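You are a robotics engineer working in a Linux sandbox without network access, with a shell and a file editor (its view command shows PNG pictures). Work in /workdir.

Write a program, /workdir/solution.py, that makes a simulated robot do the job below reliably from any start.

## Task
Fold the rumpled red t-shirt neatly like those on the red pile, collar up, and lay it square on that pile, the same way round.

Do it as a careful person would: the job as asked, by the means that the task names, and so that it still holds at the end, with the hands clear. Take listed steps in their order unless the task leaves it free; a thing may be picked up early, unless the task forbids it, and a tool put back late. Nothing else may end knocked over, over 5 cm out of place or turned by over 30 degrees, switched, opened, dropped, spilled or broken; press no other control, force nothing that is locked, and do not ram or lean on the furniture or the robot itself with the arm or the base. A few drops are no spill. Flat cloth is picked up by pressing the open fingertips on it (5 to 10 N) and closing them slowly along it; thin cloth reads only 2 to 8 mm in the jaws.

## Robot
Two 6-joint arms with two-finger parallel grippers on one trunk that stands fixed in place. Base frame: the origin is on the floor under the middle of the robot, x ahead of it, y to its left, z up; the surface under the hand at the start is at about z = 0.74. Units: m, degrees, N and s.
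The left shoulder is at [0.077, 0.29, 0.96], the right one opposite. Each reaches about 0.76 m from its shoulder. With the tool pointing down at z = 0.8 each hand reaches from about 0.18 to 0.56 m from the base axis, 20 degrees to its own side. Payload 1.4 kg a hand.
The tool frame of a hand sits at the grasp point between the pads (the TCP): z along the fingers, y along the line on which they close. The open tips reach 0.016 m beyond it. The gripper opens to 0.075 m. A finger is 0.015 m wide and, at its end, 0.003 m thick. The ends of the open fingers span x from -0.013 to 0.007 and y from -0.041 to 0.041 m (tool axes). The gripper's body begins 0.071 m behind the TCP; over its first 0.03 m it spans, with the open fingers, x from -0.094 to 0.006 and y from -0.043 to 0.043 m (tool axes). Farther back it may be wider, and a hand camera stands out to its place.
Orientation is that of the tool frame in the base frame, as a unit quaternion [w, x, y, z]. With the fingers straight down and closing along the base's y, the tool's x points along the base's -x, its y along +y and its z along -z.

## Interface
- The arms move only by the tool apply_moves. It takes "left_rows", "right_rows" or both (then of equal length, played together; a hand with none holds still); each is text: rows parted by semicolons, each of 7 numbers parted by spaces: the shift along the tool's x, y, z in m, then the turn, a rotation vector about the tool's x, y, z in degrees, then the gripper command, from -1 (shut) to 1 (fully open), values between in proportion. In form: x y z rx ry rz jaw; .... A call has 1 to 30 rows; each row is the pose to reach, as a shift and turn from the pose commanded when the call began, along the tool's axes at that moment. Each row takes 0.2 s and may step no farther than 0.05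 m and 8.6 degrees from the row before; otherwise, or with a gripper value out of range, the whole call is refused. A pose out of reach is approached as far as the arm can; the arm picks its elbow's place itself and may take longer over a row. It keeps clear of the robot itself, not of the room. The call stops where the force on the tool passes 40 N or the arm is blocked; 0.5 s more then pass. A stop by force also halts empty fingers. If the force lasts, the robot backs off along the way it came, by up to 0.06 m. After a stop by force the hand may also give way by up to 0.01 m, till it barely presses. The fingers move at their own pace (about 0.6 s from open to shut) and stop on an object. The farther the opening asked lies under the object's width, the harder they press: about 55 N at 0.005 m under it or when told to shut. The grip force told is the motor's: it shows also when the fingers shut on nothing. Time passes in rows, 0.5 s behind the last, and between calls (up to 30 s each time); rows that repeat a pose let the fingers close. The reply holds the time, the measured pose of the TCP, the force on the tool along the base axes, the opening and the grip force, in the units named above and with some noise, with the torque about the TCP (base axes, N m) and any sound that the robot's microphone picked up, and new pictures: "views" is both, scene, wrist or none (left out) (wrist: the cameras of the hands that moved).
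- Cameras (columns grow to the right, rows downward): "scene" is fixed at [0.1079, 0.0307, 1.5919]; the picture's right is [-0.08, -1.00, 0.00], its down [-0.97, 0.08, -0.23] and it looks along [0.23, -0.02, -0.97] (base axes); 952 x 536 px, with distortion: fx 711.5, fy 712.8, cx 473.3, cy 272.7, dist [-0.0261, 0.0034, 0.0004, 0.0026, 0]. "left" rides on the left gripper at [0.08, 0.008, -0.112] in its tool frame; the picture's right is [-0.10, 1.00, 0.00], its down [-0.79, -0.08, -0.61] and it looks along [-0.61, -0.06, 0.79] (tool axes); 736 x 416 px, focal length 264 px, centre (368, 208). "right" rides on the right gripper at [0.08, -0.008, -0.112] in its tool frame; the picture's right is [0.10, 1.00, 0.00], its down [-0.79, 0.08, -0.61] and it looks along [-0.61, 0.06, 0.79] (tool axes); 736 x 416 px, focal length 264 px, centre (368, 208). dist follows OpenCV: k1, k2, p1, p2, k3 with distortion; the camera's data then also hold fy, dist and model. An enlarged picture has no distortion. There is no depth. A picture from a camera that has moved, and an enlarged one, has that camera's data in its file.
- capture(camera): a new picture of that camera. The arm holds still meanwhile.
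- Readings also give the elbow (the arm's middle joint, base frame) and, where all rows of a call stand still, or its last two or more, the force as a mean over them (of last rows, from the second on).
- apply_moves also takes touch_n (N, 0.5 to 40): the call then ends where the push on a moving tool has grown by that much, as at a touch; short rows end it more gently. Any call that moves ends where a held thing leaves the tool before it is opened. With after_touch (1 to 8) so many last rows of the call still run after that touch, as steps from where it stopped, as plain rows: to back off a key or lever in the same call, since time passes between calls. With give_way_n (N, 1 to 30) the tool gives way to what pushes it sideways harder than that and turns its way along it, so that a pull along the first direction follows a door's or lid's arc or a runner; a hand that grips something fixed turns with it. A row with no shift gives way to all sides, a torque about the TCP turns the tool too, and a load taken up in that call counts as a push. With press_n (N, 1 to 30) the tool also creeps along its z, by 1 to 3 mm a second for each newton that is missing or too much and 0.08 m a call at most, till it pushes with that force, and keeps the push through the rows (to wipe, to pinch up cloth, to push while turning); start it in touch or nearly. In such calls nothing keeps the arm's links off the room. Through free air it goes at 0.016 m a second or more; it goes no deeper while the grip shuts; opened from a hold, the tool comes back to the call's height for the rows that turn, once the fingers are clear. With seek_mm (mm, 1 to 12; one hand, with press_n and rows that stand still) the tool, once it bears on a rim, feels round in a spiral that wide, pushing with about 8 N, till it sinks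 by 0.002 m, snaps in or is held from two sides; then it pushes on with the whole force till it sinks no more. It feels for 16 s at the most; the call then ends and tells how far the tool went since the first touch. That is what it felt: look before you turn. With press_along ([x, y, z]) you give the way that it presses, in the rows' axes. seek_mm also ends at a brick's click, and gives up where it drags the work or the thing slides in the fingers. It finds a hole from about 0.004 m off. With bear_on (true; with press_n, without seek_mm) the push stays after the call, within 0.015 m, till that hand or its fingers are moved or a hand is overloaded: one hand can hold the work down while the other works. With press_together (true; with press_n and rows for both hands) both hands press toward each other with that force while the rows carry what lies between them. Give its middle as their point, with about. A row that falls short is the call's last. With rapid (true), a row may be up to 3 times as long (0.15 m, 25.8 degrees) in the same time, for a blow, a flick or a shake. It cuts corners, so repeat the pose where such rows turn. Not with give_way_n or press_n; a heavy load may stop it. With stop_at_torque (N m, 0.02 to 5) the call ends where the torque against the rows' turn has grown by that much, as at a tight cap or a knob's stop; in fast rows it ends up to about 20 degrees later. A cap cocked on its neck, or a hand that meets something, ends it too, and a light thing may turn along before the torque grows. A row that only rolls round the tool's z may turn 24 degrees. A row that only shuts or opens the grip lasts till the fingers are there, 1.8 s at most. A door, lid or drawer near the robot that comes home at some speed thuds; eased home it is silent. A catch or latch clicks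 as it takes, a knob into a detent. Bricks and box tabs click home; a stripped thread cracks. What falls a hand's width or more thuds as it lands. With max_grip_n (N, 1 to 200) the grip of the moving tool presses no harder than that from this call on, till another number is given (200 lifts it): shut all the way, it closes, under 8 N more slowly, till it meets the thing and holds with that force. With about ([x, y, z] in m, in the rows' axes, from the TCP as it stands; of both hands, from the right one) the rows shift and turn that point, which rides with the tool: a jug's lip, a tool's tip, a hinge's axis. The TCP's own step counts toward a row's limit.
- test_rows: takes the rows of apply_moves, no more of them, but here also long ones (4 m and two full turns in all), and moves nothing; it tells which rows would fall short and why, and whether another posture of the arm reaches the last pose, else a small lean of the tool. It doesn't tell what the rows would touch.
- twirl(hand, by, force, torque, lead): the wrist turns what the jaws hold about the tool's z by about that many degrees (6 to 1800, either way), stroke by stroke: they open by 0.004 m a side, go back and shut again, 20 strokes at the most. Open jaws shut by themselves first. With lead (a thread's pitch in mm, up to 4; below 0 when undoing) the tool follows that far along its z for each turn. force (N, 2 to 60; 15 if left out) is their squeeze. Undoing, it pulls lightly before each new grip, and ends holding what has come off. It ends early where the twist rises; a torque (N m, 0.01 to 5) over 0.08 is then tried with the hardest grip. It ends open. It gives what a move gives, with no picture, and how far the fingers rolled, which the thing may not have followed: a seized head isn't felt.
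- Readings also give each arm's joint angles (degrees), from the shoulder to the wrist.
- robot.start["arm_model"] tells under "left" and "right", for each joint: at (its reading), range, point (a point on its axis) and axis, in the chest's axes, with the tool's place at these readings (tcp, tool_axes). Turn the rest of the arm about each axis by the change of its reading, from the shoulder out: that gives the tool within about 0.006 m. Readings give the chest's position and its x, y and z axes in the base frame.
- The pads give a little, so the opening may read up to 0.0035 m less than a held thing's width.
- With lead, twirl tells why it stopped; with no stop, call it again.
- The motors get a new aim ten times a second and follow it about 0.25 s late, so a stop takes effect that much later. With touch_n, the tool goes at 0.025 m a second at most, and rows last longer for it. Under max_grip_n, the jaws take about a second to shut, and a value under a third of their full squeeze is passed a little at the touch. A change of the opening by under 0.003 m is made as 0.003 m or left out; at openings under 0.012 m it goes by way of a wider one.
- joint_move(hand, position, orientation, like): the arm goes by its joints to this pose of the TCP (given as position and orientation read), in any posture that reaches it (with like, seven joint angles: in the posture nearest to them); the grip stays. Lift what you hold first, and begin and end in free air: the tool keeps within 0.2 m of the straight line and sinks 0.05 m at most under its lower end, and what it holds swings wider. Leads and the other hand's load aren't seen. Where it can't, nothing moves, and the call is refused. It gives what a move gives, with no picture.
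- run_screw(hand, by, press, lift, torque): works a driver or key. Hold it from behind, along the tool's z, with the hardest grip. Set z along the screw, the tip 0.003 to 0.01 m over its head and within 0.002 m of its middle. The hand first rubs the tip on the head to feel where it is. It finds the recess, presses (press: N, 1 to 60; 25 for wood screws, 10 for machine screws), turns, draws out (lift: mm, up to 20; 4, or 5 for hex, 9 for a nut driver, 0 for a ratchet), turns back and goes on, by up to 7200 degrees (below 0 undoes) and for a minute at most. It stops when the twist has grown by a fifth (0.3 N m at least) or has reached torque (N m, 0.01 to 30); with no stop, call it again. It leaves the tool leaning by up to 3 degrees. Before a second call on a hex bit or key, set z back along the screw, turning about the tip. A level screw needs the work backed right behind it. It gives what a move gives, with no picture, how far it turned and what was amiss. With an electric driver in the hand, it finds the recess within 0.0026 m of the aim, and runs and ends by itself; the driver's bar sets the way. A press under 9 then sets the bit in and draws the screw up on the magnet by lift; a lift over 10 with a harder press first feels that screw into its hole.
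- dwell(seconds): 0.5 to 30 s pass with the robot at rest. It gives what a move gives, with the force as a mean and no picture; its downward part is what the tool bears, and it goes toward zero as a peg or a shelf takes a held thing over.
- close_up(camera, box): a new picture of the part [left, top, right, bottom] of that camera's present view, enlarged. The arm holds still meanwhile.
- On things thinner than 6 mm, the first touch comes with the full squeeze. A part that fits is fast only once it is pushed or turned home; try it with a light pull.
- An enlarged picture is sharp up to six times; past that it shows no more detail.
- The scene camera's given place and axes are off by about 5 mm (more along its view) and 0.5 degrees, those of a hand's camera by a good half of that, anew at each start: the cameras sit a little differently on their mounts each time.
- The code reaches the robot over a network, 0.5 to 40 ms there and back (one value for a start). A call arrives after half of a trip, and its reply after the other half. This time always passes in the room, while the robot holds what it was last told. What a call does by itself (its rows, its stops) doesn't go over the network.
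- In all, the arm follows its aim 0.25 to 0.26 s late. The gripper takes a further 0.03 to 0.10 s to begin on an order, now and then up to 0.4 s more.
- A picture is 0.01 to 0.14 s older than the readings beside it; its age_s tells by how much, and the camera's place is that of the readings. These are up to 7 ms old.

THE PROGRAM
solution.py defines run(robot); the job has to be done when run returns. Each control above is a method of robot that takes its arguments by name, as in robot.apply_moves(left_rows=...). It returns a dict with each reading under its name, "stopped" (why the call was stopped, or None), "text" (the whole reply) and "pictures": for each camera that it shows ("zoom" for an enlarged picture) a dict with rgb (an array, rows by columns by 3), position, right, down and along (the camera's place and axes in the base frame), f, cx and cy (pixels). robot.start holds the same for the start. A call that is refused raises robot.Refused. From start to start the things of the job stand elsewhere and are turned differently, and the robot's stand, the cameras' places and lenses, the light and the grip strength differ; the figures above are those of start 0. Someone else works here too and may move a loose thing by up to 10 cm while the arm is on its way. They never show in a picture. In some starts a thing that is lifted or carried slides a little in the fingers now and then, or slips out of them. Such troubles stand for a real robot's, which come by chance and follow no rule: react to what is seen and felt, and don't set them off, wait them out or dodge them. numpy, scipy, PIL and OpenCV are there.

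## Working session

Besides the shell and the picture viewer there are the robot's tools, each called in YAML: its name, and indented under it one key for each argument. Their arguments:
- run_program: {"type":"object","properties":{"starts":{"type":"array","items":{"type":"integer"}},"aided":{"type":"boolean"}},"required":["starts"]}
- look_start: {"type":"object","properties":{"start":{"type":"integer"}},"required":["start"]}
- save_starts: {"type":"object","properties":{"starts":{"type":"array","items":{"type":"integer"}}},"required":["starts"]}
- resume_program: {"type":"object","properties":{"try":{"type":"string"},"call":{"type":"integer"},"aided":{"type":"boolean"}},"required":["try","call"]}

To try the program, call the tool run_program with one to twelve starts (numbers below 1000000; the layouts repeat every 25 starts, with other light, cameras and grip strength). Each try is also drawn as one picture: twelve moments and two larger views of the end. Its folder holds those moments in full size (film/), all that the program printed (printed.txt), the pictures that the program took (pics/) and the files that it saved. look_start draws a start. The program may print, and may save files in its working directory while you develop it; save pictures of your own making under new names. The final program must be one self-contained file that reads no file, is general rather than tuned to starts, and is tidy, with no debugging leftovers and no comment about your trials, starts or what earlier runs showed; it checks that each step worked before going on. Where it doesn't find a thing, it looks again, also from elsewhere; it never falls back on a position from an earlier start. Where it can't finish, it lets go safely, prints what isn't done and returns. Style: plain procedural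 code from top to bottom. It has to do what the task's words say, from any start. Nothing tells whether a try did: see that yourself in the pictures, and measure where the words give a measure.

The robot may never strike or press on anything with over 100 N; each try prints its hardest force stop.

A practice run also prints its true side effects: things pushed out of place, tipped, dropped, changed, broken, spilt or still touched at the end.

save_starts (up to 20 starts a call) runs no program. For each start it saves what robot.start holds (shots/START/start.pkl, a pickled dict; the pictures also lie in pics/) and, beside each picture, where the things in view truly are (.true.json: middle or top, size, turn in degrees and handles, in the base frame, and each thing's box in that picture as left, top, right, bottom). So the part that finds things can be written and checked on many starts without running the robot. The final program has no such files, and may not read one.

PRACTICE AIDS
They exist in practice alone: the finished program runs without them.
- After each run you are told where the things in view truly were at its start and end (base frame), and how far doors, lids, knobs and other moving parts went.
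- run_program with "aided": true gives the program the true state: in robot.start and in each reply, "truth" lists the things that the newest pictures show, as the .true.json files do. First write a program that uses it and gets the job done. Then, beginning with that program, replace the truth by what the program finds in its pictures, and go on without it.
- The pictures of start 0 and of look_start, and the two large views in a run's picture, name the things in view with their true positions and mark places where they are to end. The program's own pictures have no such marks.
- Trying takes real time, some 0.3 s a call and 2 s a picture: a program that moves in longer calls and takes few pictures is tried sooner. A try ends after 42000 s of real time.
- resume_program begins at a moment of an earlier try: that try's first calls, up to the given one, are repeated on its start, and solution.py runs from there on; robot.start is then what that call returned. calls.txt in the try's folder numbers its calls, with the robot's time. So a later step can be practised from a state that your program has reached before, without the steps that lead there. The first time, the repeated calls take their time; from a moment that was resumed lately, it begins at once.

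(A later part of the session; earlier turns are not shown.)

```bash
cd /workdir && cat src/g_steps.py
```

```text
# ---------------------------------------------------------------- opening the shirt

def cuff_of(shirt, sleeve):
    """Where to pinch a sleeve: a little within its outermost corner."""
    corner = sleeve[np.argmax(length(sleeve - shirt["points"].mean(0)))]
    return corner + 0.033 * unit(unit(sleeve.mean(0) - corner) + unit(shirt["points"].mean(0) - corner))


def rim_of(shirt, angle):
    """Where to pinch the shirt's outermost part in a direction."""
    corner = shirt["points"][np.argmax(shirt["points"] @ way(angle))]
    return corner + 0.021 * unit(shirt["points"][length(shirt["points"] - corner) < 0.05].mean(0) - corner)


def open_heap(shirt):
    """Draws aside the cloth that covers a peeping cuff, takes that cuff as well, and spreads the shirt by the two."""
    if area(shirt["mask"]) > 0.05 or not shirt["pale"] or len(shirt["pale"][0]) > 900 or len(state["steps"]) > 1:
        return False
    park()
    peeping = shirt["pale"][0].mean(0)
    outward = heading(peeping - shirt["points"].mean(0))
    cover = rim_of(shirt, outward + 42)
    dbg("OPEN HEAP", outward, cover)  # dbg
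    if grasp(shirt, {"right": cover}, grip_stance({"right": cover}, outward + 67, 0.03, ())[0]):
        angles = outward + np.arange(100, 161, 10)
        ends = cover + 0.19 * way(angles)
        end = ends[np.argmin(reach_cost("right", ends, 0.1) + lack(ends[:, 0] - 0.25) + np.arange(len(ends)) * 0.15)]
        yaw = state["right"][3]
        move(raised(present(["right"]), 0.058), stance({"right": pose_at(end, 0.103, yaw - 40)})[0])
        chart = chart_beside_pile(take_picture("scene"))
        found = patches((chart >= PALE) & (length(GRID - peeping) < 0.25), 0.008)
        shirt = describe(chart, found[0]) if found else None
        keep("look", chart=chart, mask=found[0] if found else None)  # dbg
        if holds("right") and shirt and shirt["pale"]:
            cuff = cuff_of(shirt, shirt["pale"][0])
            if grasp(shirt, {"left": cuff}, grip_stance({"left": cuff}, outward + 12, 0.03, ())[0]):
                hang_and_lay(BY_CORNERS, plan(hold()[0], BY_CORNERS, 1, [((0, 0.18), (0.3, -0.01), 55)])[0], 1)
    let_go()
    return True


def spread_by_cuffs(shirt):
    """Hangs the shirt by both cuffs and lays it down with its front up."""
    if shirt["frame"] is None:
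        return False
    sleeves = [[part for part in shirt["pale"] if 400 < len(part) < 4000
                and length(into(shirt["frame"], part.mean(0)) - [0.07, 0.17 * side]) < 0.1] for side in (1, -1)]
    if not all(sleeves):
        return False
    cuffs = [cuff_of(shirt, parts[0]) for parts in sleeves]
    points, cost = assign([cuffs])
    dbg("CUFFS", points, cost)  # dbg
    if cost > 30:
        return False
    side = -1 if points["left"] is cuffs[0] else 1
    for hand, point in points.items():
        point -= max(length(point + state["offset"] - BASE[hand][:2]) - 0.645, 0) * way(bearing(hand, point))
    start = frame_between(points)
    end = plan(start, BY_CUFFS, side, [((0.27, 0.14), (0.27, -0.14), 0)])[0]
    return relay(shirt, points, start[2] - 0.4 * np.clip(start[2], -60, 60), 0.035, BY_CUFFS, side, end)


def smooth_by_hem(shirt):
    """Hangs the shirt by the corners of its hem, which lays it down flat."""
    if shirt["frame"] is None:
        return False
    frame, places = straightened(shirt, np.arange(-0.17, -0.02, 0.02))
    if not all(0.26 < np.ptp(section(places, 0, at)) < 0.35 for at in (-0.18, -0.12, -0.06)):
        return False
    corners = []
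    for side in (1, -1):
        at = section(places, 1, side * 0.12)[0] + 0.021
        corners.append(out_of(frame, [at, side * (max(side * section(places, 0, at)) - 0.014)]))
    points, cost = assign([corners])
    dbg("HEM", points, cost)  # dbg
    if cost > 30 or length(corners[0] - corners[1]) < 0.21:
        return False
    lines = [((0.37, side * 0.08), (0, side * 0.085))[::order] + (0,) for side in (1, -1) for order in (1, -1)]
    side = trailing_side(points, shirt)
    return relay(shirt, points, frame[2], 0.045, BY_HEM, side, plan(frame_between(points), BY_HEM, side, lines)[0],
                 left=HEM_LAYERS, right=HEM_LAYERS)


def shake_out(shirt):
    """Hangs a shirt of no known shape by two places of its rim, and turns it over if it lies open with its back up.

    What trails farthest after a lay is a corner. Hung by corner after corner, the shirt falls open.
    """
    rim = [rim_of(shirt, angle) for angle in range(0, 360, 15)]
    last, corner = state["shaken"] if state["steps"][-1:] == [shake_out] else (None, None)
    back_up = area(shirt["mask"]) > 0.095 and sum(map(len, shirt["pale"])) > 0.8 * len(shirt["points"])
    choices = []
    for i, j in zip(*np.triu_indices(len(rim), 1)):
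        points, cost = assign([(rim[i], rim[j])])
        cost -= 80 * min(length(rim[i] - rim[j]), 0.27)
        cost -= 60 * abs(into(frame_between(points), shirt["points"].mean(0))[0]) * (3 if back_up else 1)
        old, new = sorted(HANDS, key=lambda hand: 0 if last is None else into(last, points[hand])[0])
        if last is not None:
            cost += 30 * min(length(points[old] - corner), 0.15) * (not back_up) - 90 * into(last, points[new])[0]
        choices.append((cost, points, new))
    for _, points, new in sorted(choices, key=lambda choice: choice[0])[:40:8]:
        dbg("SHAKE", points, new, back_up, area(shirt["mask"]))  # dbg
        start, side = frame_between(points), trailing_side(points, shirt) * (-1 if back_up else 1)
        end = plan(start, BY_RIM, side, [((0, k * 0.17), (0.3, 0))[::k] + (k * 60,) for k in (1, -1)])[0]
        state["shaken"] = end + [0, 0, 90 - 90 * side], out_of(end, [0, SIDE[new] * 0.17])
        if relay(shirt, points, start[2], 0.03, BY_RIM, side, end):
            return True
    return False


# ---------------------------------------------------------------- folding it

def fold_line(places, neck, side):
    """Where to pinch shoulder and hem on one side of the shirt, if that side lies open all along."""
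    rims = np.array([max(side * section(places, 0, at)) - side * neck[1] for at in (0.13, -0.03, -0.09, -0.15, -0.21)])
    shoulder, hem = neck[1] + side * (STRIP_WIDTH / 2 + np.array([0.001, rims[-1] - HALF_BODY + 0.003]))
    line = np.array([(section(places, 1, shoulder)[1] - 0.019, shoulder), (section(places, 1, hem)[0] + 0.022, hem)])
    dbg("line?", side, rims, line.ravel())  # dbg
    return line if np.abs(rims[1:] - HALF_BODY).max() < 0.035 and rims[0] > 0.12 and line[0, 0] - line[1, 0] > 0.34 else None


def fold_sides(shirt):
    """Hangs a shirt that lies at its full length from one fold line and lays it to and fro, which turns both sides under."""
    if shirt["neck"] is None:
        return False
    frame, places = straightened(shirt, np.arange(-0.19, -0.02, 0.02))
    neck = into(frame, shirt["neck"])
    dbg("flat?", neck, np.array([np.ptp(section(places, 0, at)) for at in (-0.2, -0.14, -0.08, -0.03)]))  # dbg
    if neck[0] < 0.14 or abs(neck[1]) > 0.05 or any(abs(into(frame, part.mean(0))[1]) < 0.06 for part in shirt["pale"] if len(part) > 600):
        return False
    choices = []
    for line in (fold_line(places, neck, side) for side in (1, -1)):
        for upper, lower in (HANDS, HANDS[::-1]) if line is not None else ():
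            points = dict(zip((upper, lower), out_of(frame, line)))
            cost = pair_cost(points["left"], points["right"], 0, frame[2])
            if cost > 35:
                continue
            side = trailing_side(points, shirt)
            grips = [((0.03, 0), (0.13, 0))[::side * SIDE[upper]] + (0,)]
            end, trouble = plan(frame_between(points), TO_AND_FRO, side, grips, upper)
            choices.append((cost + trouble, points, side, end, {lower: TWO_LAYERS}))
            dbg("SIDES", frame, points, cost, trouble)  # dbg
    choices.sort(key=lambda choice: choice[0])
    return any(relay(shirt, points, frame[2], 0.038, TO_AND_FRO, side, end, **needs) for _, points, side, end, needs in choices)


def as_strip(shirt, leeway):
    """The frame in the middle of the last fold, and the width there, if the shirt lies as a neat strip."""
    if shirt["neck"] is None:
        return None
    frame, places = straightened(shirt, np.arange(-0.2, 0.13, 0.02))
    widths = np.array([np.ptp(section(places, 0, at)) for at in np.arange(-0.22, 0.12, 0.03)])
    ends, neck = section(places, 1, 0), into(frame, shirt["neck"])
    dbg("strip?", frame, shirt["frame"], "widths", widths, "ends", ends, "neck", neck, [len(p) for p in shirt["pale"]])  # dbg
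    if max(np.abs(widths - STRIP_WIDTH).max(), 1.3 * abs(neck[1])) > leeway or ends[0] > -0.225:
        return None
    across = section(places, 0, LAST_FOLD)
    return np.r_[out_of(frame, [LAST_FOLD, across.mean()]), frame[2]], np.ptp(across)


# ---------------------------------------------------------------- laying it on the pile

def slide_pile(goal):
    """Pushes the pile sideways to the goal, with both fingertips against its lowest shirt."""
    pile = np.r_[state["pile"][:2], goal[2]]
    shift = into(pile, goal[:2])[1]
    if abs(shift) < 0.025:
        return True
    side = np.sign(shift)
    edge = -side * (FOLDED_SIZE[1] / 2 + 0.006) - 0.007
    push = pile[2] + 90 * side
    poses = [{"right": np.r_[out_of(pile, [0.008, edge + at]) + state["offset"], TABLE + height, wrap(push + 180), (28 if side < 0 else 8) * way(push), 0.075]}
             for at, height in ((-0.035 * side, 0.09), (-0.03 * side, 0.015), (shift, 0.015), (shift - 0.04 * side, 0.03))]
    dbg("SLIDE", pile, shift)  # dbg
    travel(poses[0])
    del state["pile"]
    move(poses[1], dict(poses[2], step=0.015), poses[2])
    went = into(pile, measured("right")[:2] - state["offset"])[1] - edge
    state["pile"] = np.r_[out_of(pile, [0, side * max(side * went, 0)]), pile[2]]
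    park(poses[3:])
    follow_pile(take_picture("scene"))
    dbg("slid", state["pile"], into(goal, state["pile"][:2]))  # dbg
    return abs(into(goal, state["pile"][:2])[1]) < 0.04


def within_reach(frame, height, span):
    """The frame, drawn back by up to 0.04 m till both hands reach."""
    for back in np.arange(0, 0.041, 0.004):
        radii = [length(out_of(frame, [-back, SIDE[hand] * span / 2]) + state["offset"] - BASE[hand][:2]) for hand in HANDS]
        if np.hypot(max(radii), TABLE + height - BASE["left"][2]) < 0.776:
            break
    return ahead_of(frame, -back)


def over_pile(target, span):
    """The (frame, height, span)s of the lay onto the pile, whose frame as the hands reckon is the target."""
    pile = target - np.r_[state["offset"], 0]
    return [(within_reach(ahead_of(pile, ahead), height, span), height, span) for ahead, height in ONTO_PILE]


def front_marks(chart, frame):
    """How far ahead the neck lies in a frame about the chest, and how far aside the neck and the tip of the sails."""
    necks = patches((chart == PALE) & (length(GRID - out_of(frame, [0.08, 0])) < 0.075), 0.0003)
    if not necks or (chart[grown(necks[0], 2)] == UNSEEN).any():
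        return None
    neck = into(frame, GRID[necks[0]]).mean(0)
    white = into(frame, GRID[(chart == OTHER) & (length(GRID - out_of(frame, neck - [0.078, 0])) < 0.045)])
    tip = white[white[:, 0] > white[:, 0].max() - 0.015].mean(0) if len(white) > 10 else neck
    return np.array([neck[0], (neck[1] + tip[1]) / 2])


def across_strip(fold, width):
    """The places and poses for pinching the strip on its last fold, so that the jaws catch the turned-under sides too.

    These sides hang straight when they are held near their middles, so the hands go as far in as there is room for them.
    """
    choices = []
    for inset in np.arange(0.03, V("inset") + 0.001, 0.005):
        span = width - 2 * inset
        points = {hand: out_of(fold, [0, SIDE[hand] * span / 2]) for hand in HANDS}
        goals, cost = grip_stance(points, fold[2] + 90, 0.075, over_pile(berth(), span)[::4], 6, (30, 10))
        choices.append((cost + 1000 * (goals is None) - 2000 * inset, points, goals))
    dbg("insets", [round(c[0]) for c in choices])  # dbg
    return min(choices, key=lambda choice: choice[0])[1:]


def carrying(path, twists, leans):
    """The legs of a move through (frame, height, span)s on which the hands keep their yaws and leans toward the cloth."""
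    all_wishes = [side_by_side(frame, height, span, twists) for frame, height, span in path]
    for wishes, (frame, _, _) in zip(all_wishes, path):
        for hand in HANDS:
            wishes[hand][4:6] = out_of(np.r_[0, 0, frame[2]], leans[hand])
    return stances(all_wishes, 6)


def carry_to_pile(shirt, points, goals, target):
    """Lifts the strip across its middle, so that it hangs doubled, and lays it on the pile, collar first."""
    dbg("ONTO PILE", frame_between(points), target)  # dbg
    wanted = [0.081, 0.7 * into(frame_between(points), (shirt["neck"] + shirt["frame"][:2]) / 2)[1] - 0.003]
    if not grasp(shirt, points, goals, left=THREE_LAYERS, right=THREE_LAYERS):
        return False
    start, _, twists = hold()
    span = length((measured("left") - measured("right"))[:2]) + V("taut")
    leans = {hand: into(np.r_[0, 0, start[2]], state[hand][4:6]) + [20, 0] for hand in HANDS}
    lift = [(start, 0.03, span), (start, 0.25, span), ((start + ahead_of(target, ONTO_PILE[0][0])) / 2, 0.28, span)]
    legs = carrying(lift + over_pile(target, span), twists, leans)
    if not (move(*legs[1:4]) and all(map(holds, HANDS))):
        if any(map(holds, HANDS)):
            move(*legs[2::-1])
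        return False
    legs = legs[3:]
    for tries_left in (2, 1, 0):
        move(*legs)
        marks = front_marks(chart_of(take_picture("scene"), PILE_HEIGHT + 0.012), state["pile"])
        keep("laid", scene=state["last"], pile=state["pile"])  # dbg
        dbg("marks", marks, "wanted", wanted)  # dbg
        if marks is None or np.abs(marks - wanted).max() < 0.013 or not tries_left or not all(map(holds, HANDS)):
            break
        move(*legs[::-1])
        target = np.r_[out_of(target, np.clip(0.8 * (wanted - marks), -0.03, 0.03)), target[2]]
        legs = carrying(over_pile(target, span), twists, leans)
    return True


def outline_on_pile(picture, frame, height):
    """What a picture shows around the pile, and the places in the pile's frame that cloth covers there."""
    chart = chart_of(picture, height)
    found = patches((chart >= PALE) & (inside(frame, FOLDED_SIZE, GRID) > -0.06 + 0.04 * (height < PILE_HEIGHT)), 0.01)
    return chart, found[0] if found else inside(frame, FOLDED_SIZE, GRID) > -0.1


def judge(before, after):
    """Compares pictures of the pile without and with the shirt.

    Gives the worst miss of size or place, and where the shirt's fold lies in the pile's frame.
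    """
    frame = find_pile(before)
    frame = state["pile"] if frame is None else frame
    bare = into(frame, GRID[outline_on_pile(before, frame, PILE_HEIGHT - 0.008)[1]])
    middle, scale = (bare.min(0) + bare.max(0)) / 2, np.clip(FOLDED_SIZE / np.ptp(bare, axis=0), 0.9, 1.1)
    chart, mask = outline_on_pile(after, frame, PILE_HEIGHT + 0.009)
    places, kinds = (into(frame, GRID[mask]) - middle) * scale, chart[mask]
    low, high = places.min(0), places.max(0)
    fold = np.array([low[0], section(places, 0, low[0] + 0.04).mean()])
    neck = places[(kinds == PALE) & (length(places - [0.08, 0]) < 0.055)]
    hull = places[kinds == BLUE]
    if len(neck) < 60 or len(hull) < 60:
        return 1.0, fold
    sides = np.median([section(places, 0, at) for at in np.arange(-0.08, 0.08, 0.01)], 0)
    sticks_out = max(sides[0] - low[1], high[1] - sides[1])
    misses = np.abs(np.r_[high - low - FOLDED_SIZE, low + FOLDED_SIZE / 2, high - FOLDED_SIZE / 2, 1.4 * sticks_out,
                          neck.mean(0) - [0.08, 0], 0.8 * (np.median(hull, 0) + [0.07, 0])])
    dbg("JUDGE size", (high - low) * 1000, "low", low * 1000, "high", high * 1000, "out", round(sticks_out * 1000), "neck", neck.mean(0) * 1000, "hull", np.median(hull, 0) * 1000, "miss", round(misses.max() * 1000))  # dbg
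    return misses.max(), fold


def lay_on_pile(shirt, points, goals):
    """Brings the pile within reach and the strip onto it. Gives by how much the result misses, if it got there."""
    slide_pile(berth())
    post = {"right": overlook("right", state["pile"], FOLDED_SIZE + 0.06)}
    travel(post)
    before = take_picture("right")
    target = np.r_[(feel_for_pile() + state["pile"][:2] + state["offset"] / 2) / 2, state["pile"][2] - 1]
    state["covered"] = carry_to_pile(shirt, points, goals, target)
    let_go()
    if not state["covered"]:
        return None
    state["extra"]["zoom"] = zoom(out_of(state["pile"], [(a, b) for a in (-0.14, 0.14) for b in (-0.13, 0.13)]))  # dbg
    travel(post)
    after = take_picture("right")
    keep("final", before=before, after=after, **state.pop("extra"))  # dbg
    miss, fold = judge(before, after)
    state["fold"] = np.r_[out_of(target, np.clip(fold, [-0.12, -0.03], [-0.1, 0.03])), target[2]]
    return miss


def take_off_pile():
    """Takes the folded shirt by its fold and lays it on the table again."""
    fold = state["fold"] - np.r_[state["offset"], 0]
    points = {hand: out_of(fold, [0.028, SIDE[hand] * 0.055]) for hand in HANDS}
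    dbg("TAKE OFF", fold)  # dbg
    end = plan(frame_between(points), BY_FOLD, 1, [((0.2, 0.06), (0.2, -0.06), 90)])[0]
    goals = grip_stance(points, fold[2] + 90, 0.05, [(end, 0.02, 0.11)], inward=(30, 10), floor=PILE_HEIGHT)[0]
    if goals and travel(stance(raised(goals, 0.06))[0]) and gather(goals, out_of(fold, [0.2, 0]), dict.fromkeys(HANDS, TWO_LAYERS)):
        hang_and_lay(BY_FOLD, end, 1)
        state["covered"] = False
    let_go()
    return not state["covered"]


# ---------------------------------------------------------------- the whole job

def fold_and_stack():
    """Works on the shirt till it lies neatly on the pile. Gives what is left undone, or None."""
    lays = 0
    for _ in range(6 + 9 * V("redo")):
        shirt = look() or look()
        if time.time() - T0 > 9000: return "time"  # dbg
        if shirt is None:
            return "the shirt was not found on the table"
        strip = as_strip(shirt, 0.035)
        points, goals = across_strip(*strip) if strip else (None, None)
        if goals is None:
            steps = [step for step in (fold_sides, smooth_by_hem, spread_by_cuffs, open_heap) if state["steps"][-3:].count(step) < 2]
            state["steps"].append(next((step for step in steps + [shake_out] if step(shirt)), None))
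            if state["steps"][-2:] == [None, None]:
                return "the shirt lies out of the hands' reach"
            continue
        state["extra"] = {"strip zoom": zoom(shirt["points"]), "fold": strip[0]}  # dbg
        miss = lay_on_pile(shirt, points, goals)
        if miss is None:
            continue
        lays += 1
        if lays <= V("redo"): miss = 1  # dbg
        if miss <= TOLERANCE:
            return None
        if lays == 1 + V("redo") or not (take_off_pile() or take_off_pile()):
            return "the shirt is on the pile, but does not lie neatly"
    return "the shirt is not folded and lies on the table"


def run(robot):
    state.clear()
    state.update({"robot": robot, "reply": robot.start, "offset": np.zeros(2), "doubt": 0.015, "misfits": 0, "mounts": {},
                  "sag": dict.fromkeys(HANDS, 0), "covered": False, "steps": []})
    for hand in HANDS:
        state[hand] = measured(hand)
        picture, axes = robot.start["pictures"][hand], tool_axes(state[hand])[0]
        state["mounts"][hand] = (picture["position"] - state[hand][:3]) @ axes, camera_axes(picture) @ axes, picture["f"]
    if not survey():
        print("Not done: the pile of folded shirts was not found.")
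        return
    home = state["pile"]
    slides = length(berth() - home) > 0
    undone = fold_and_stack()
    if slides and not (slide_pile(home) or slide_pile(home)):
        print("Not done: the pile is not back in its place.")
    park()
    print(f"Not done: {undone}." if undone else "Done: the shirt lies folded on the pile.")
def zoom(points):  # dbg
    c, r, _ = project(state["scene"], np.c_[points, np.full(len(points), 0.77)])  # dbg
    box = [int(max(c.min() - 10, 0)), int(max(r.min() - 10, 0)), int(min(c.max() + 10, 951)), int(min(r.max() + 10, 535))]  # dbg
    if box[2] - box[0] > 60 and box[3] - box[1] > 60: return dict(state["robot"].close_up(camera="scene", box=box)["pictures"]["zoom"])  # dbg
```

run_program:
  starts: [1309,1322,1312,1306,1702,1715]

```text
start 1309: the program ran to its end; ended at 157 s after 90 calls; force stops 0; side effects: none; picture: runs/048_start1309/film.png
truly, at the start (base frame, m): red t-shirt middle [0.493, 0.259, 0.762], its own corners (two of the hem, then the upper outer ends) [[0.466, 0.211, 0.743], [0.493, 0.266, 0.742], [0.556, 0.229, 0.741], [0.39, 0.326, 0.742]], the middle of its top edge [0.51, 0.315, 0.742], 22% lying open; folded red t-shirt middle [0.658, 0.026, 0.771], turned -44.0 degrees
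truly, at the end (base frame, m): red t-shirt middle [0.626, 0.035, 0.8], its own corners (two of the hem, then the upper outer ends) [[0.679, 0.117, 0.785], [0.707, 0.068, 0.791], [0.632, 0.097, 0.81], [0.681, 0.044, 0.794]], the middle of its top edge [0.669, 0.128, 0.789], 23% lying open
truly, parts that move: flat card box inner wall turns from 90 (shut) to 0 (open) degrees: -0 at the start, -0 to -0 on the way, -0 at the end
Not done: the shirt is on the pile, but does not lie neatly.

start 1322: the program ran to its end; ended at 173 s after 108 calls; force stops 0; side effects: none; picture: runs/048_start1322/film.png
truly, at the start (base frame, m): red t-shirt middle [0.375, 0.265, 0.762], its own corners (two of the hem, then the upper outer ends) [[0.354, 0.214, 0.743], [0.374, 0.272, 0.742], [0.441, 0.243, 0.741], [0.264, 0.319, 0.741]], the middle of its top edge [0.384, 0.322, 0.742], 22% lying open; folded red t-shirt middle [0.587, 0.026, 0.771], turned -44.0 degrees; folded red t-shirt middle [0.6, 0.028, 0.75], turned -46.0 degrees
truly, at the end (base frame, m): red t-shirt middle [0.429, 0.261, 0.755], its own corners (two of the hem, then the upper outer ends) [[0.322, 0.442, 0.742], [0.31, 0.431, 0.741], [0.492, 0.164, 0.751], [0.492, 0.19, 0.741]], the middle of its top edge [0.554, 0.152, 0.764], 40% lying open
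Not done: the shirt is not folded and lies on the table.

start 1312: the program ran to its end; ended at 143 s after 88 calls; force stops 0; side effects: none; picture: runs/048_start1312/film.png
truly, at the start (base frame, m): red t-shirt middle [0.411, 0.108, 0.762], its own corners (two of the hem, then the upper outer ends) [[0.356, 0.108, 0.743], [0.417, 0.112, 0.742], [0.415, 0.038, 0.741], [0.419, 0.231, 0.742]], the middle of its top edge [0.468, 0.121, 0.742], 22% lying open; folded red t-shirt middle [0.433, -0.197, 0.771], turned -89.0 degrees; folded red t-shirt middle [0.444, -0.204, 0.75], turned -91.0 degrees
truly, at the end (base frame, m): red t-shirt middle [0.418, -0.198, 0.797], its own corners (two of the hem, then the upper outer ends) [[0.509, -0.191, 0.789], [0.496, -0.234, 0.791], [0.473, -0.143, 0.809], [0.459, -0.256, 0.802]], the middle of its top edge [0.535, -0.174, 0.783], 26% lying open; flat card box right front ear middle [0.291, -0.62, 0.741], turned to -0.0 degrees (shut 90.0, open 0.0); flat card box right side middle [0.291, -0.72, 0.741], turned to -0.0 degrees (shut 90.0, open 0.0); bolt pack middle [0.33, -0.447, 0.748], turned -83.0 degrees; flat card box wall top middle [0.41, -0.588, 0.741], turned to -0.0 degrees (shut 90.0, open 0.0); flat card box inner wall middle [0.41, -0.557, 0.741], turned to -0.0 degrees (shut 90.0, open 0.0); flat card box front wall middle [0.41, -0.619, 0.741], turned to -0.0 degrees (shut 90.0, open 0.0); flat card box right back ear middle [0.291, -0.82, 0.741], turned to 0.0 degrees (shut 90.0, open 0.0); fuse pack middle [0.405, -0.447, 0.748], turned -95.0 degrees; flat card box middle [0.41, -0.72, 0.741], turned -180.0 degrees; flat card box back wall middle [0.41, -0.822, 0.741],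 turned to -0.0 degrees (shut 90.0, open 0.0); balancer pack middle [0.485, -0.447, 0.749], turned -86.0 degrees; flat card box right lid wing middle [0.302, -0.922, 0.741], turned to 0.0 degrees (shut 90.0, open 0.0)
truly, parts that move: flat card box wall top turns from 90 (shut) to 0 (open) degrees: -0 at the start, -0 to -0 on the way, -0 at the end; flat card box inner wall turns from 90 (shut) to 0 (open) degrees: -0 at the start, -0 to -0 on the way, -0 at the end; flat card box front wall turns from 90 (shut) to 0 (open) degrees: -0 at the start, -0 to -0 on the way, -0 at the end; flat card box left front ear turns from 90 (shut) to 0 (open) degrees: -0 at the start, -0 to -0 on the way, -0 at the end; flat card box right front ear turns from 90 (shut) to 0 (open) degrees: -0 at the start, -0 to -0 on the way, -0 at the end; flat card box right side turns from 90 (shut) to 0 (open) degrees: -0 at the start, -0 to -0 on the way, -0 at the end; flat card box right back ear turns from 90 (shut) to 0 (open) degrees: 0 at the start, 0 to 0 on the way, 0 at the end; flat card box back wall turns from 90 (shut) to 0 (open) degrees: -0 at the start, -0 to -0 on the way, -0 at the end
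Done: the shirt lies folded on the pile.

start 1306: the program ran to its end; ended at 147 s after 93 calls; force stops 0; side effects: none; picture: runs/048_start1306/film.png
truly, at the start (base frame, m): red t-shirt middle [0.376, -0.019, 0.762], its own corners (two of the hem, then the upper outer ends) [[0.321, -0.027, 0.743], [0.381, -0.015, 0.742], [0.39, -0.088, 0.741], [0.366, 0.103, 0.742]], the middle of its top edge [0.43, 0.001, 0.742], 22% lying open; folded red t-shirt middle [0.333, -0.297, 0.771], turned -89.0 degrees; folded red t-shirt middle [0.344, -0.304, 0.75], turned -91.0 degrees
truly, at the end (base frame, m): red t-shirt middle [0.317, -0.296, 0.795], its own corners (two of the hem, then the upper outer ends) [[0.426, -0.228, 0.788], [0.414, -0.346, 0.792], [0.359, -0.24, 0.8], [0.332, -0.351, 0.792]], the middle of its top edge [0.428, -0.295, 0.784], 26% lying open; bolt pack middle [0.23, -0.547, 0.748], turned -83.0 degrees; flat card box right front ear middle [0.191, -0.72, 0.741], turned to -0.0 degrees (shut 90.0, open 0.0); fuse pack middle [0.305, -0.547, 0.748], turned -95.0 degrees; flat card box inner wall middle [0.31, -0.657, 0.741], turned to -0.0 degrees (shut 90.0, open 0.0); flat card box wall top middle [0.31, -0.688, 0.741], turned to -0.0 degrees (shut 90.0, open 0.0); flat card box front wall middle [0.31, -0.719, 0.741], turned to -0.0 degrees (shut 90.0, open 0.0); balancer pack middle [0.385, -0.547, 0.749], turned -86.0 degrees; flat card box right side middle [0.191, -0.82, 0.741], turned to -0.0 degrees (shut 90.0, open 0.0); flat card box middle [0.31, -0.82, 0.741], turned -180.0 degrees; folded red t-shirt middle [0.331, -0.297, 0.771], turned -88.0 degrees; flat card box left front ear middle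 [0.429, -0.72, 0.741], turned to -0.0 degrees (shut 90.0, open 0.0); folded red t-shirt middle [0.342, -0.304, 0.75], turned -90.0 degrees; flat card box right back ear middle [0.191, -0.92, 0.741], turned to 0.0 degrees (shut 90.0, open 0.0); flat card box left side middle [0.429, -0.82, 0.741], turned to -0.0 degrees (shut 90.0, open 0.0); flat card box back wall middle [0.31, -0.922, 0.741], turned to -0.0 degrees (shut 90.0, open 0.0)
truly, parts that move: flat card box inner wall turns from 90 (shut) to 0 (open) degrees: -0 at the start, -0 to -0 on the way, -0 at the end; flat card box left front ear turns from 90 (shut) to 0 (open) degrees: -0 at the start, -0 to -0 on the way, -0 at the end; flat card box wall top turns from 90 (shut) to 0 (open) degrees: -0 at the start, -0 to -0 on the way, -0 at the end; flat card box front wall turns from 90 (shut) to 0 (open) degrees: -0 at the start, -0 to -0 on the way, -0 at the end; flat card box left side turns from 90 (shut) to 0 (open) degrees: -0 at the start, -0 to -0 on the way, -0 at the end; flat card box right front ear turns from 90 (shut) to 0 (open) degrees: -0 at the start, -0 to -0 on the way, -0 at the end; flat card box right side turns from 90 (shut) to 0 (open) degrees: -0 at the start, -0 to -0 on the way, -0 at the end; flat card box right back ear turns from 90 (shut) to 0 (open) degrees: 0 at the start, 0 to 0 on the way, 0 at the end
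Done: the shirt lies folded on the pile.

start 1702: the program ran to its end; ended at 433 s after 267 calls; force stops 0; side effects: none; picture: runs/048_start1702/film.png
truly, at the start (base frame, m): red t-shirt middle [0.359, 0.036, 0.762], its own corners (two of the hem, then the upper outer ends) [[0.311, 0.007, 0.743], [0.362, 0.042, 0.742], [0.399, -0.022, 0.741], [0.302, 0.145, 0.742]], the middle of its top edge [0.4, 0.076, 0.742], 22% lying open; folded red t-shirt middle [0.383, -0.247, 0.771], turned -89.0 degrees; folded red t-shirt middle [0.394, -0.254, 0.75], turned -91.0 degrees
truly, at the end (base frame, m): red t-shirt middle [0.471, 0.137, 0.746], its own corners (two of the hem, then the upper outer ends) [[0.576, -0.083, 0.742], [0.324, -0.041, 0.751], [0.251, 0.235, 0.744], [0.59, 0.215, 0.741]], the middle of its top edge [0.499, 0.319, 0.743], 83% lying open; flat card box right front ear middle [0.241, -0.67, 0.741], turned to -0.0 degrees (shut 90.0, open 0.0); bolt pack middle [0.28, -0.497, 0.748], turned -83.0 degrees; fuse pack middle [0.355, -0.497, 0.748], turned -95.0 degrees; flat card box inner wall middle [0.36, -0.607, 0.741], turned to -0.0 degrees (shut 90.0, open 0.0); flat card box right side middle [0.241, -0.77, 0.741], turned to -0.0 degrees (shut 90.0, open 0.0); flat card box wall top middle [0.36, -0.638, 0.741], turned to -0.0 degrees (shut 90.0, open 0.0); flat card box front wall middle [0.36, -0.669, 0.741], turned to -0.0 degrees (shut 90.0, open 0.0); balancer pack middle [0.435, -0.497, 0.749], turned -86.0 degrees; flat card box middle [0.36, -0.77, 0.741], turned -180.0 degrees; flat card box right back ear middle [0.241, -0.87, 0.741], turned to 0.0 degrees (shut 90.0, open 0.0); flat card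 box back wall middle [0.36, -0.872, 0.741], turned to -0.0 degrees (shut 90.0, open 0.0); folded red t-shirt middle [0.383, -0.247, 0.771], turned -89.0 degrees; flat card box left side middle [0.479, -0.77, 0.741], turned to -0.0 degrees (shut 90.0, open 0.0)
truly, parts that move: flat card box inner wall turns from 90 (shut) to 0 (open) degrees: -0 at the start, -0 to -0 on the way, -0 at the end; flat card box wall top turns from 90 (shut) to 0 (open) degrees: -0 at the start, -0 to -0 on the way, -0 at the end; flat card box front wall turns from 90 (shut) to 0 (open) degrees: -0 at the start, -0 to -0 on the way, -0 at the end; flat card box right front ear turns from 90 (shut) to 0 (open) degrees: -0 at the start, -0 to -0 on the way, -0 at the end; flat card box left front ear turns from 90 (shut) to 0 (open) degrees: -0 at the start, -0 to -0 on the way, -0 at the end; flat card box right side turns from 90 (shut) to 0 (open) degrees: -0 at the start, -0 to -0 on the way, -0 at the end; flat card box right back ear turns from 90 (shut) to 0 (open) degrees: 0 at the start, 0 to 0 on the way, 0 at the end; flat card box back wall turns from 90 (shut) to 0 (open) degrees: -0 at the start, -0 to -0 on the way, -0 at the end
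Not done: the shirt is not folded and lies on the table.

start 1715: the program ran to its end; ended at 233 s after 149 calls; force stops 0; side effects: none; picture: runs/048_start1715/film.png
truly, at the start (base frame, m): red t-shirt middle [0.371, -0.077, 0.762], its own corners (two of the hem, then the upper outer ends) [[0.325, -0.109, 0.743], [0.374, -0.07, 0.742], [0.415, -0.131, 0.741], [0.306, 0.028, 0.741]], the middle of its top edge [0.409, -0.033, 0.742], 22% lying open; folded red t-shirt middle [0.383, -0.347, 0.771], turned -89.0 degrees; folded red t-shirt middle [0.394, -0.354, 0.75], turned -91.0 degrees
truly, at the end (base frame, m): red t-shirt middle [0.368, -0.337, 0.796], its own corners (two of the hem, then the upper outer ends) [[0.461, -0.293, 0.795], [0.448, -0.392, 0.798], [0.434, -0.3, 0.808], [0.421, -0.35, 0.788]], the middle of its top edge [0.477, -0.345, 0.783], 26% lying open; bolt pack middle [0.28, -0.597, 0.748], turned -83.0 degrees; fuse pack middle [0.355, -0.597, 0.748], turned -95.0 degrees; flat card box right front ear middle [0.241, -0.77, 0.741], turned to -0.0 degrees (shut 90.0, open 0.0); flat card box inner wall middle [0.36, -0.707, 0.741], turned to -0.0 degrees (shut 90.0, open 0.0); flat card box wall top middle [0.36, -0.738, 0.741], turned to -0.0 degrees (shut 90.0, open 0.0); balancer pack middle [0.435, -0.597, 0.749], turned -86.0 degrees; flat card box front wall middle [0.36, -0.769, 0.741], turned to -0.0 degrees (shut 90.0, open 0.0); flat card box right side middle [0.241, -0.87, 0.741], turned to -0.0 degrees (shut 90.0, open 0.0); folded red t-shirt middle [0.381, -0.347, 0.771], turned -88.0 degrees; folded red t-shirt middle [0.392, -0.354, 0.75], turned -91.0 degrees; flat card box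 middle [0.36, -0.87, 0.741], turned -180.0 degrees
truly, parts that move: flat card box inner wall turns from 90 (shut) to 0 (open) degrees: -0 at the start, -0 to -0 on the way, -0 at the end; flat card box right front ear turns from 90 (shut) to 0 (open) degrees: -0 at the start, -0 to -0 on the way, -0 at the end; flat card box wall top turns from 90 (shut) to 0 (open) degrees: -0 at the start, -0 to -0 on the way, -0 at the end; flat card box front wall turns from 90 (shut) to 0 (open) degrees: -0 at the start, -0 to -0 on the way, -0 at the end; flat card box right side turns from 90 (shut) to 0 (open) degrees: -0 at the start, -0 to -0 on the way, -0 at the end; flat card box left front ear turns from 90 (shut) to 0 (open) degrees: -0 at the start, -0 to -0 on the way, -0 at the end
Done: the shirt lies folded on the pile.
```

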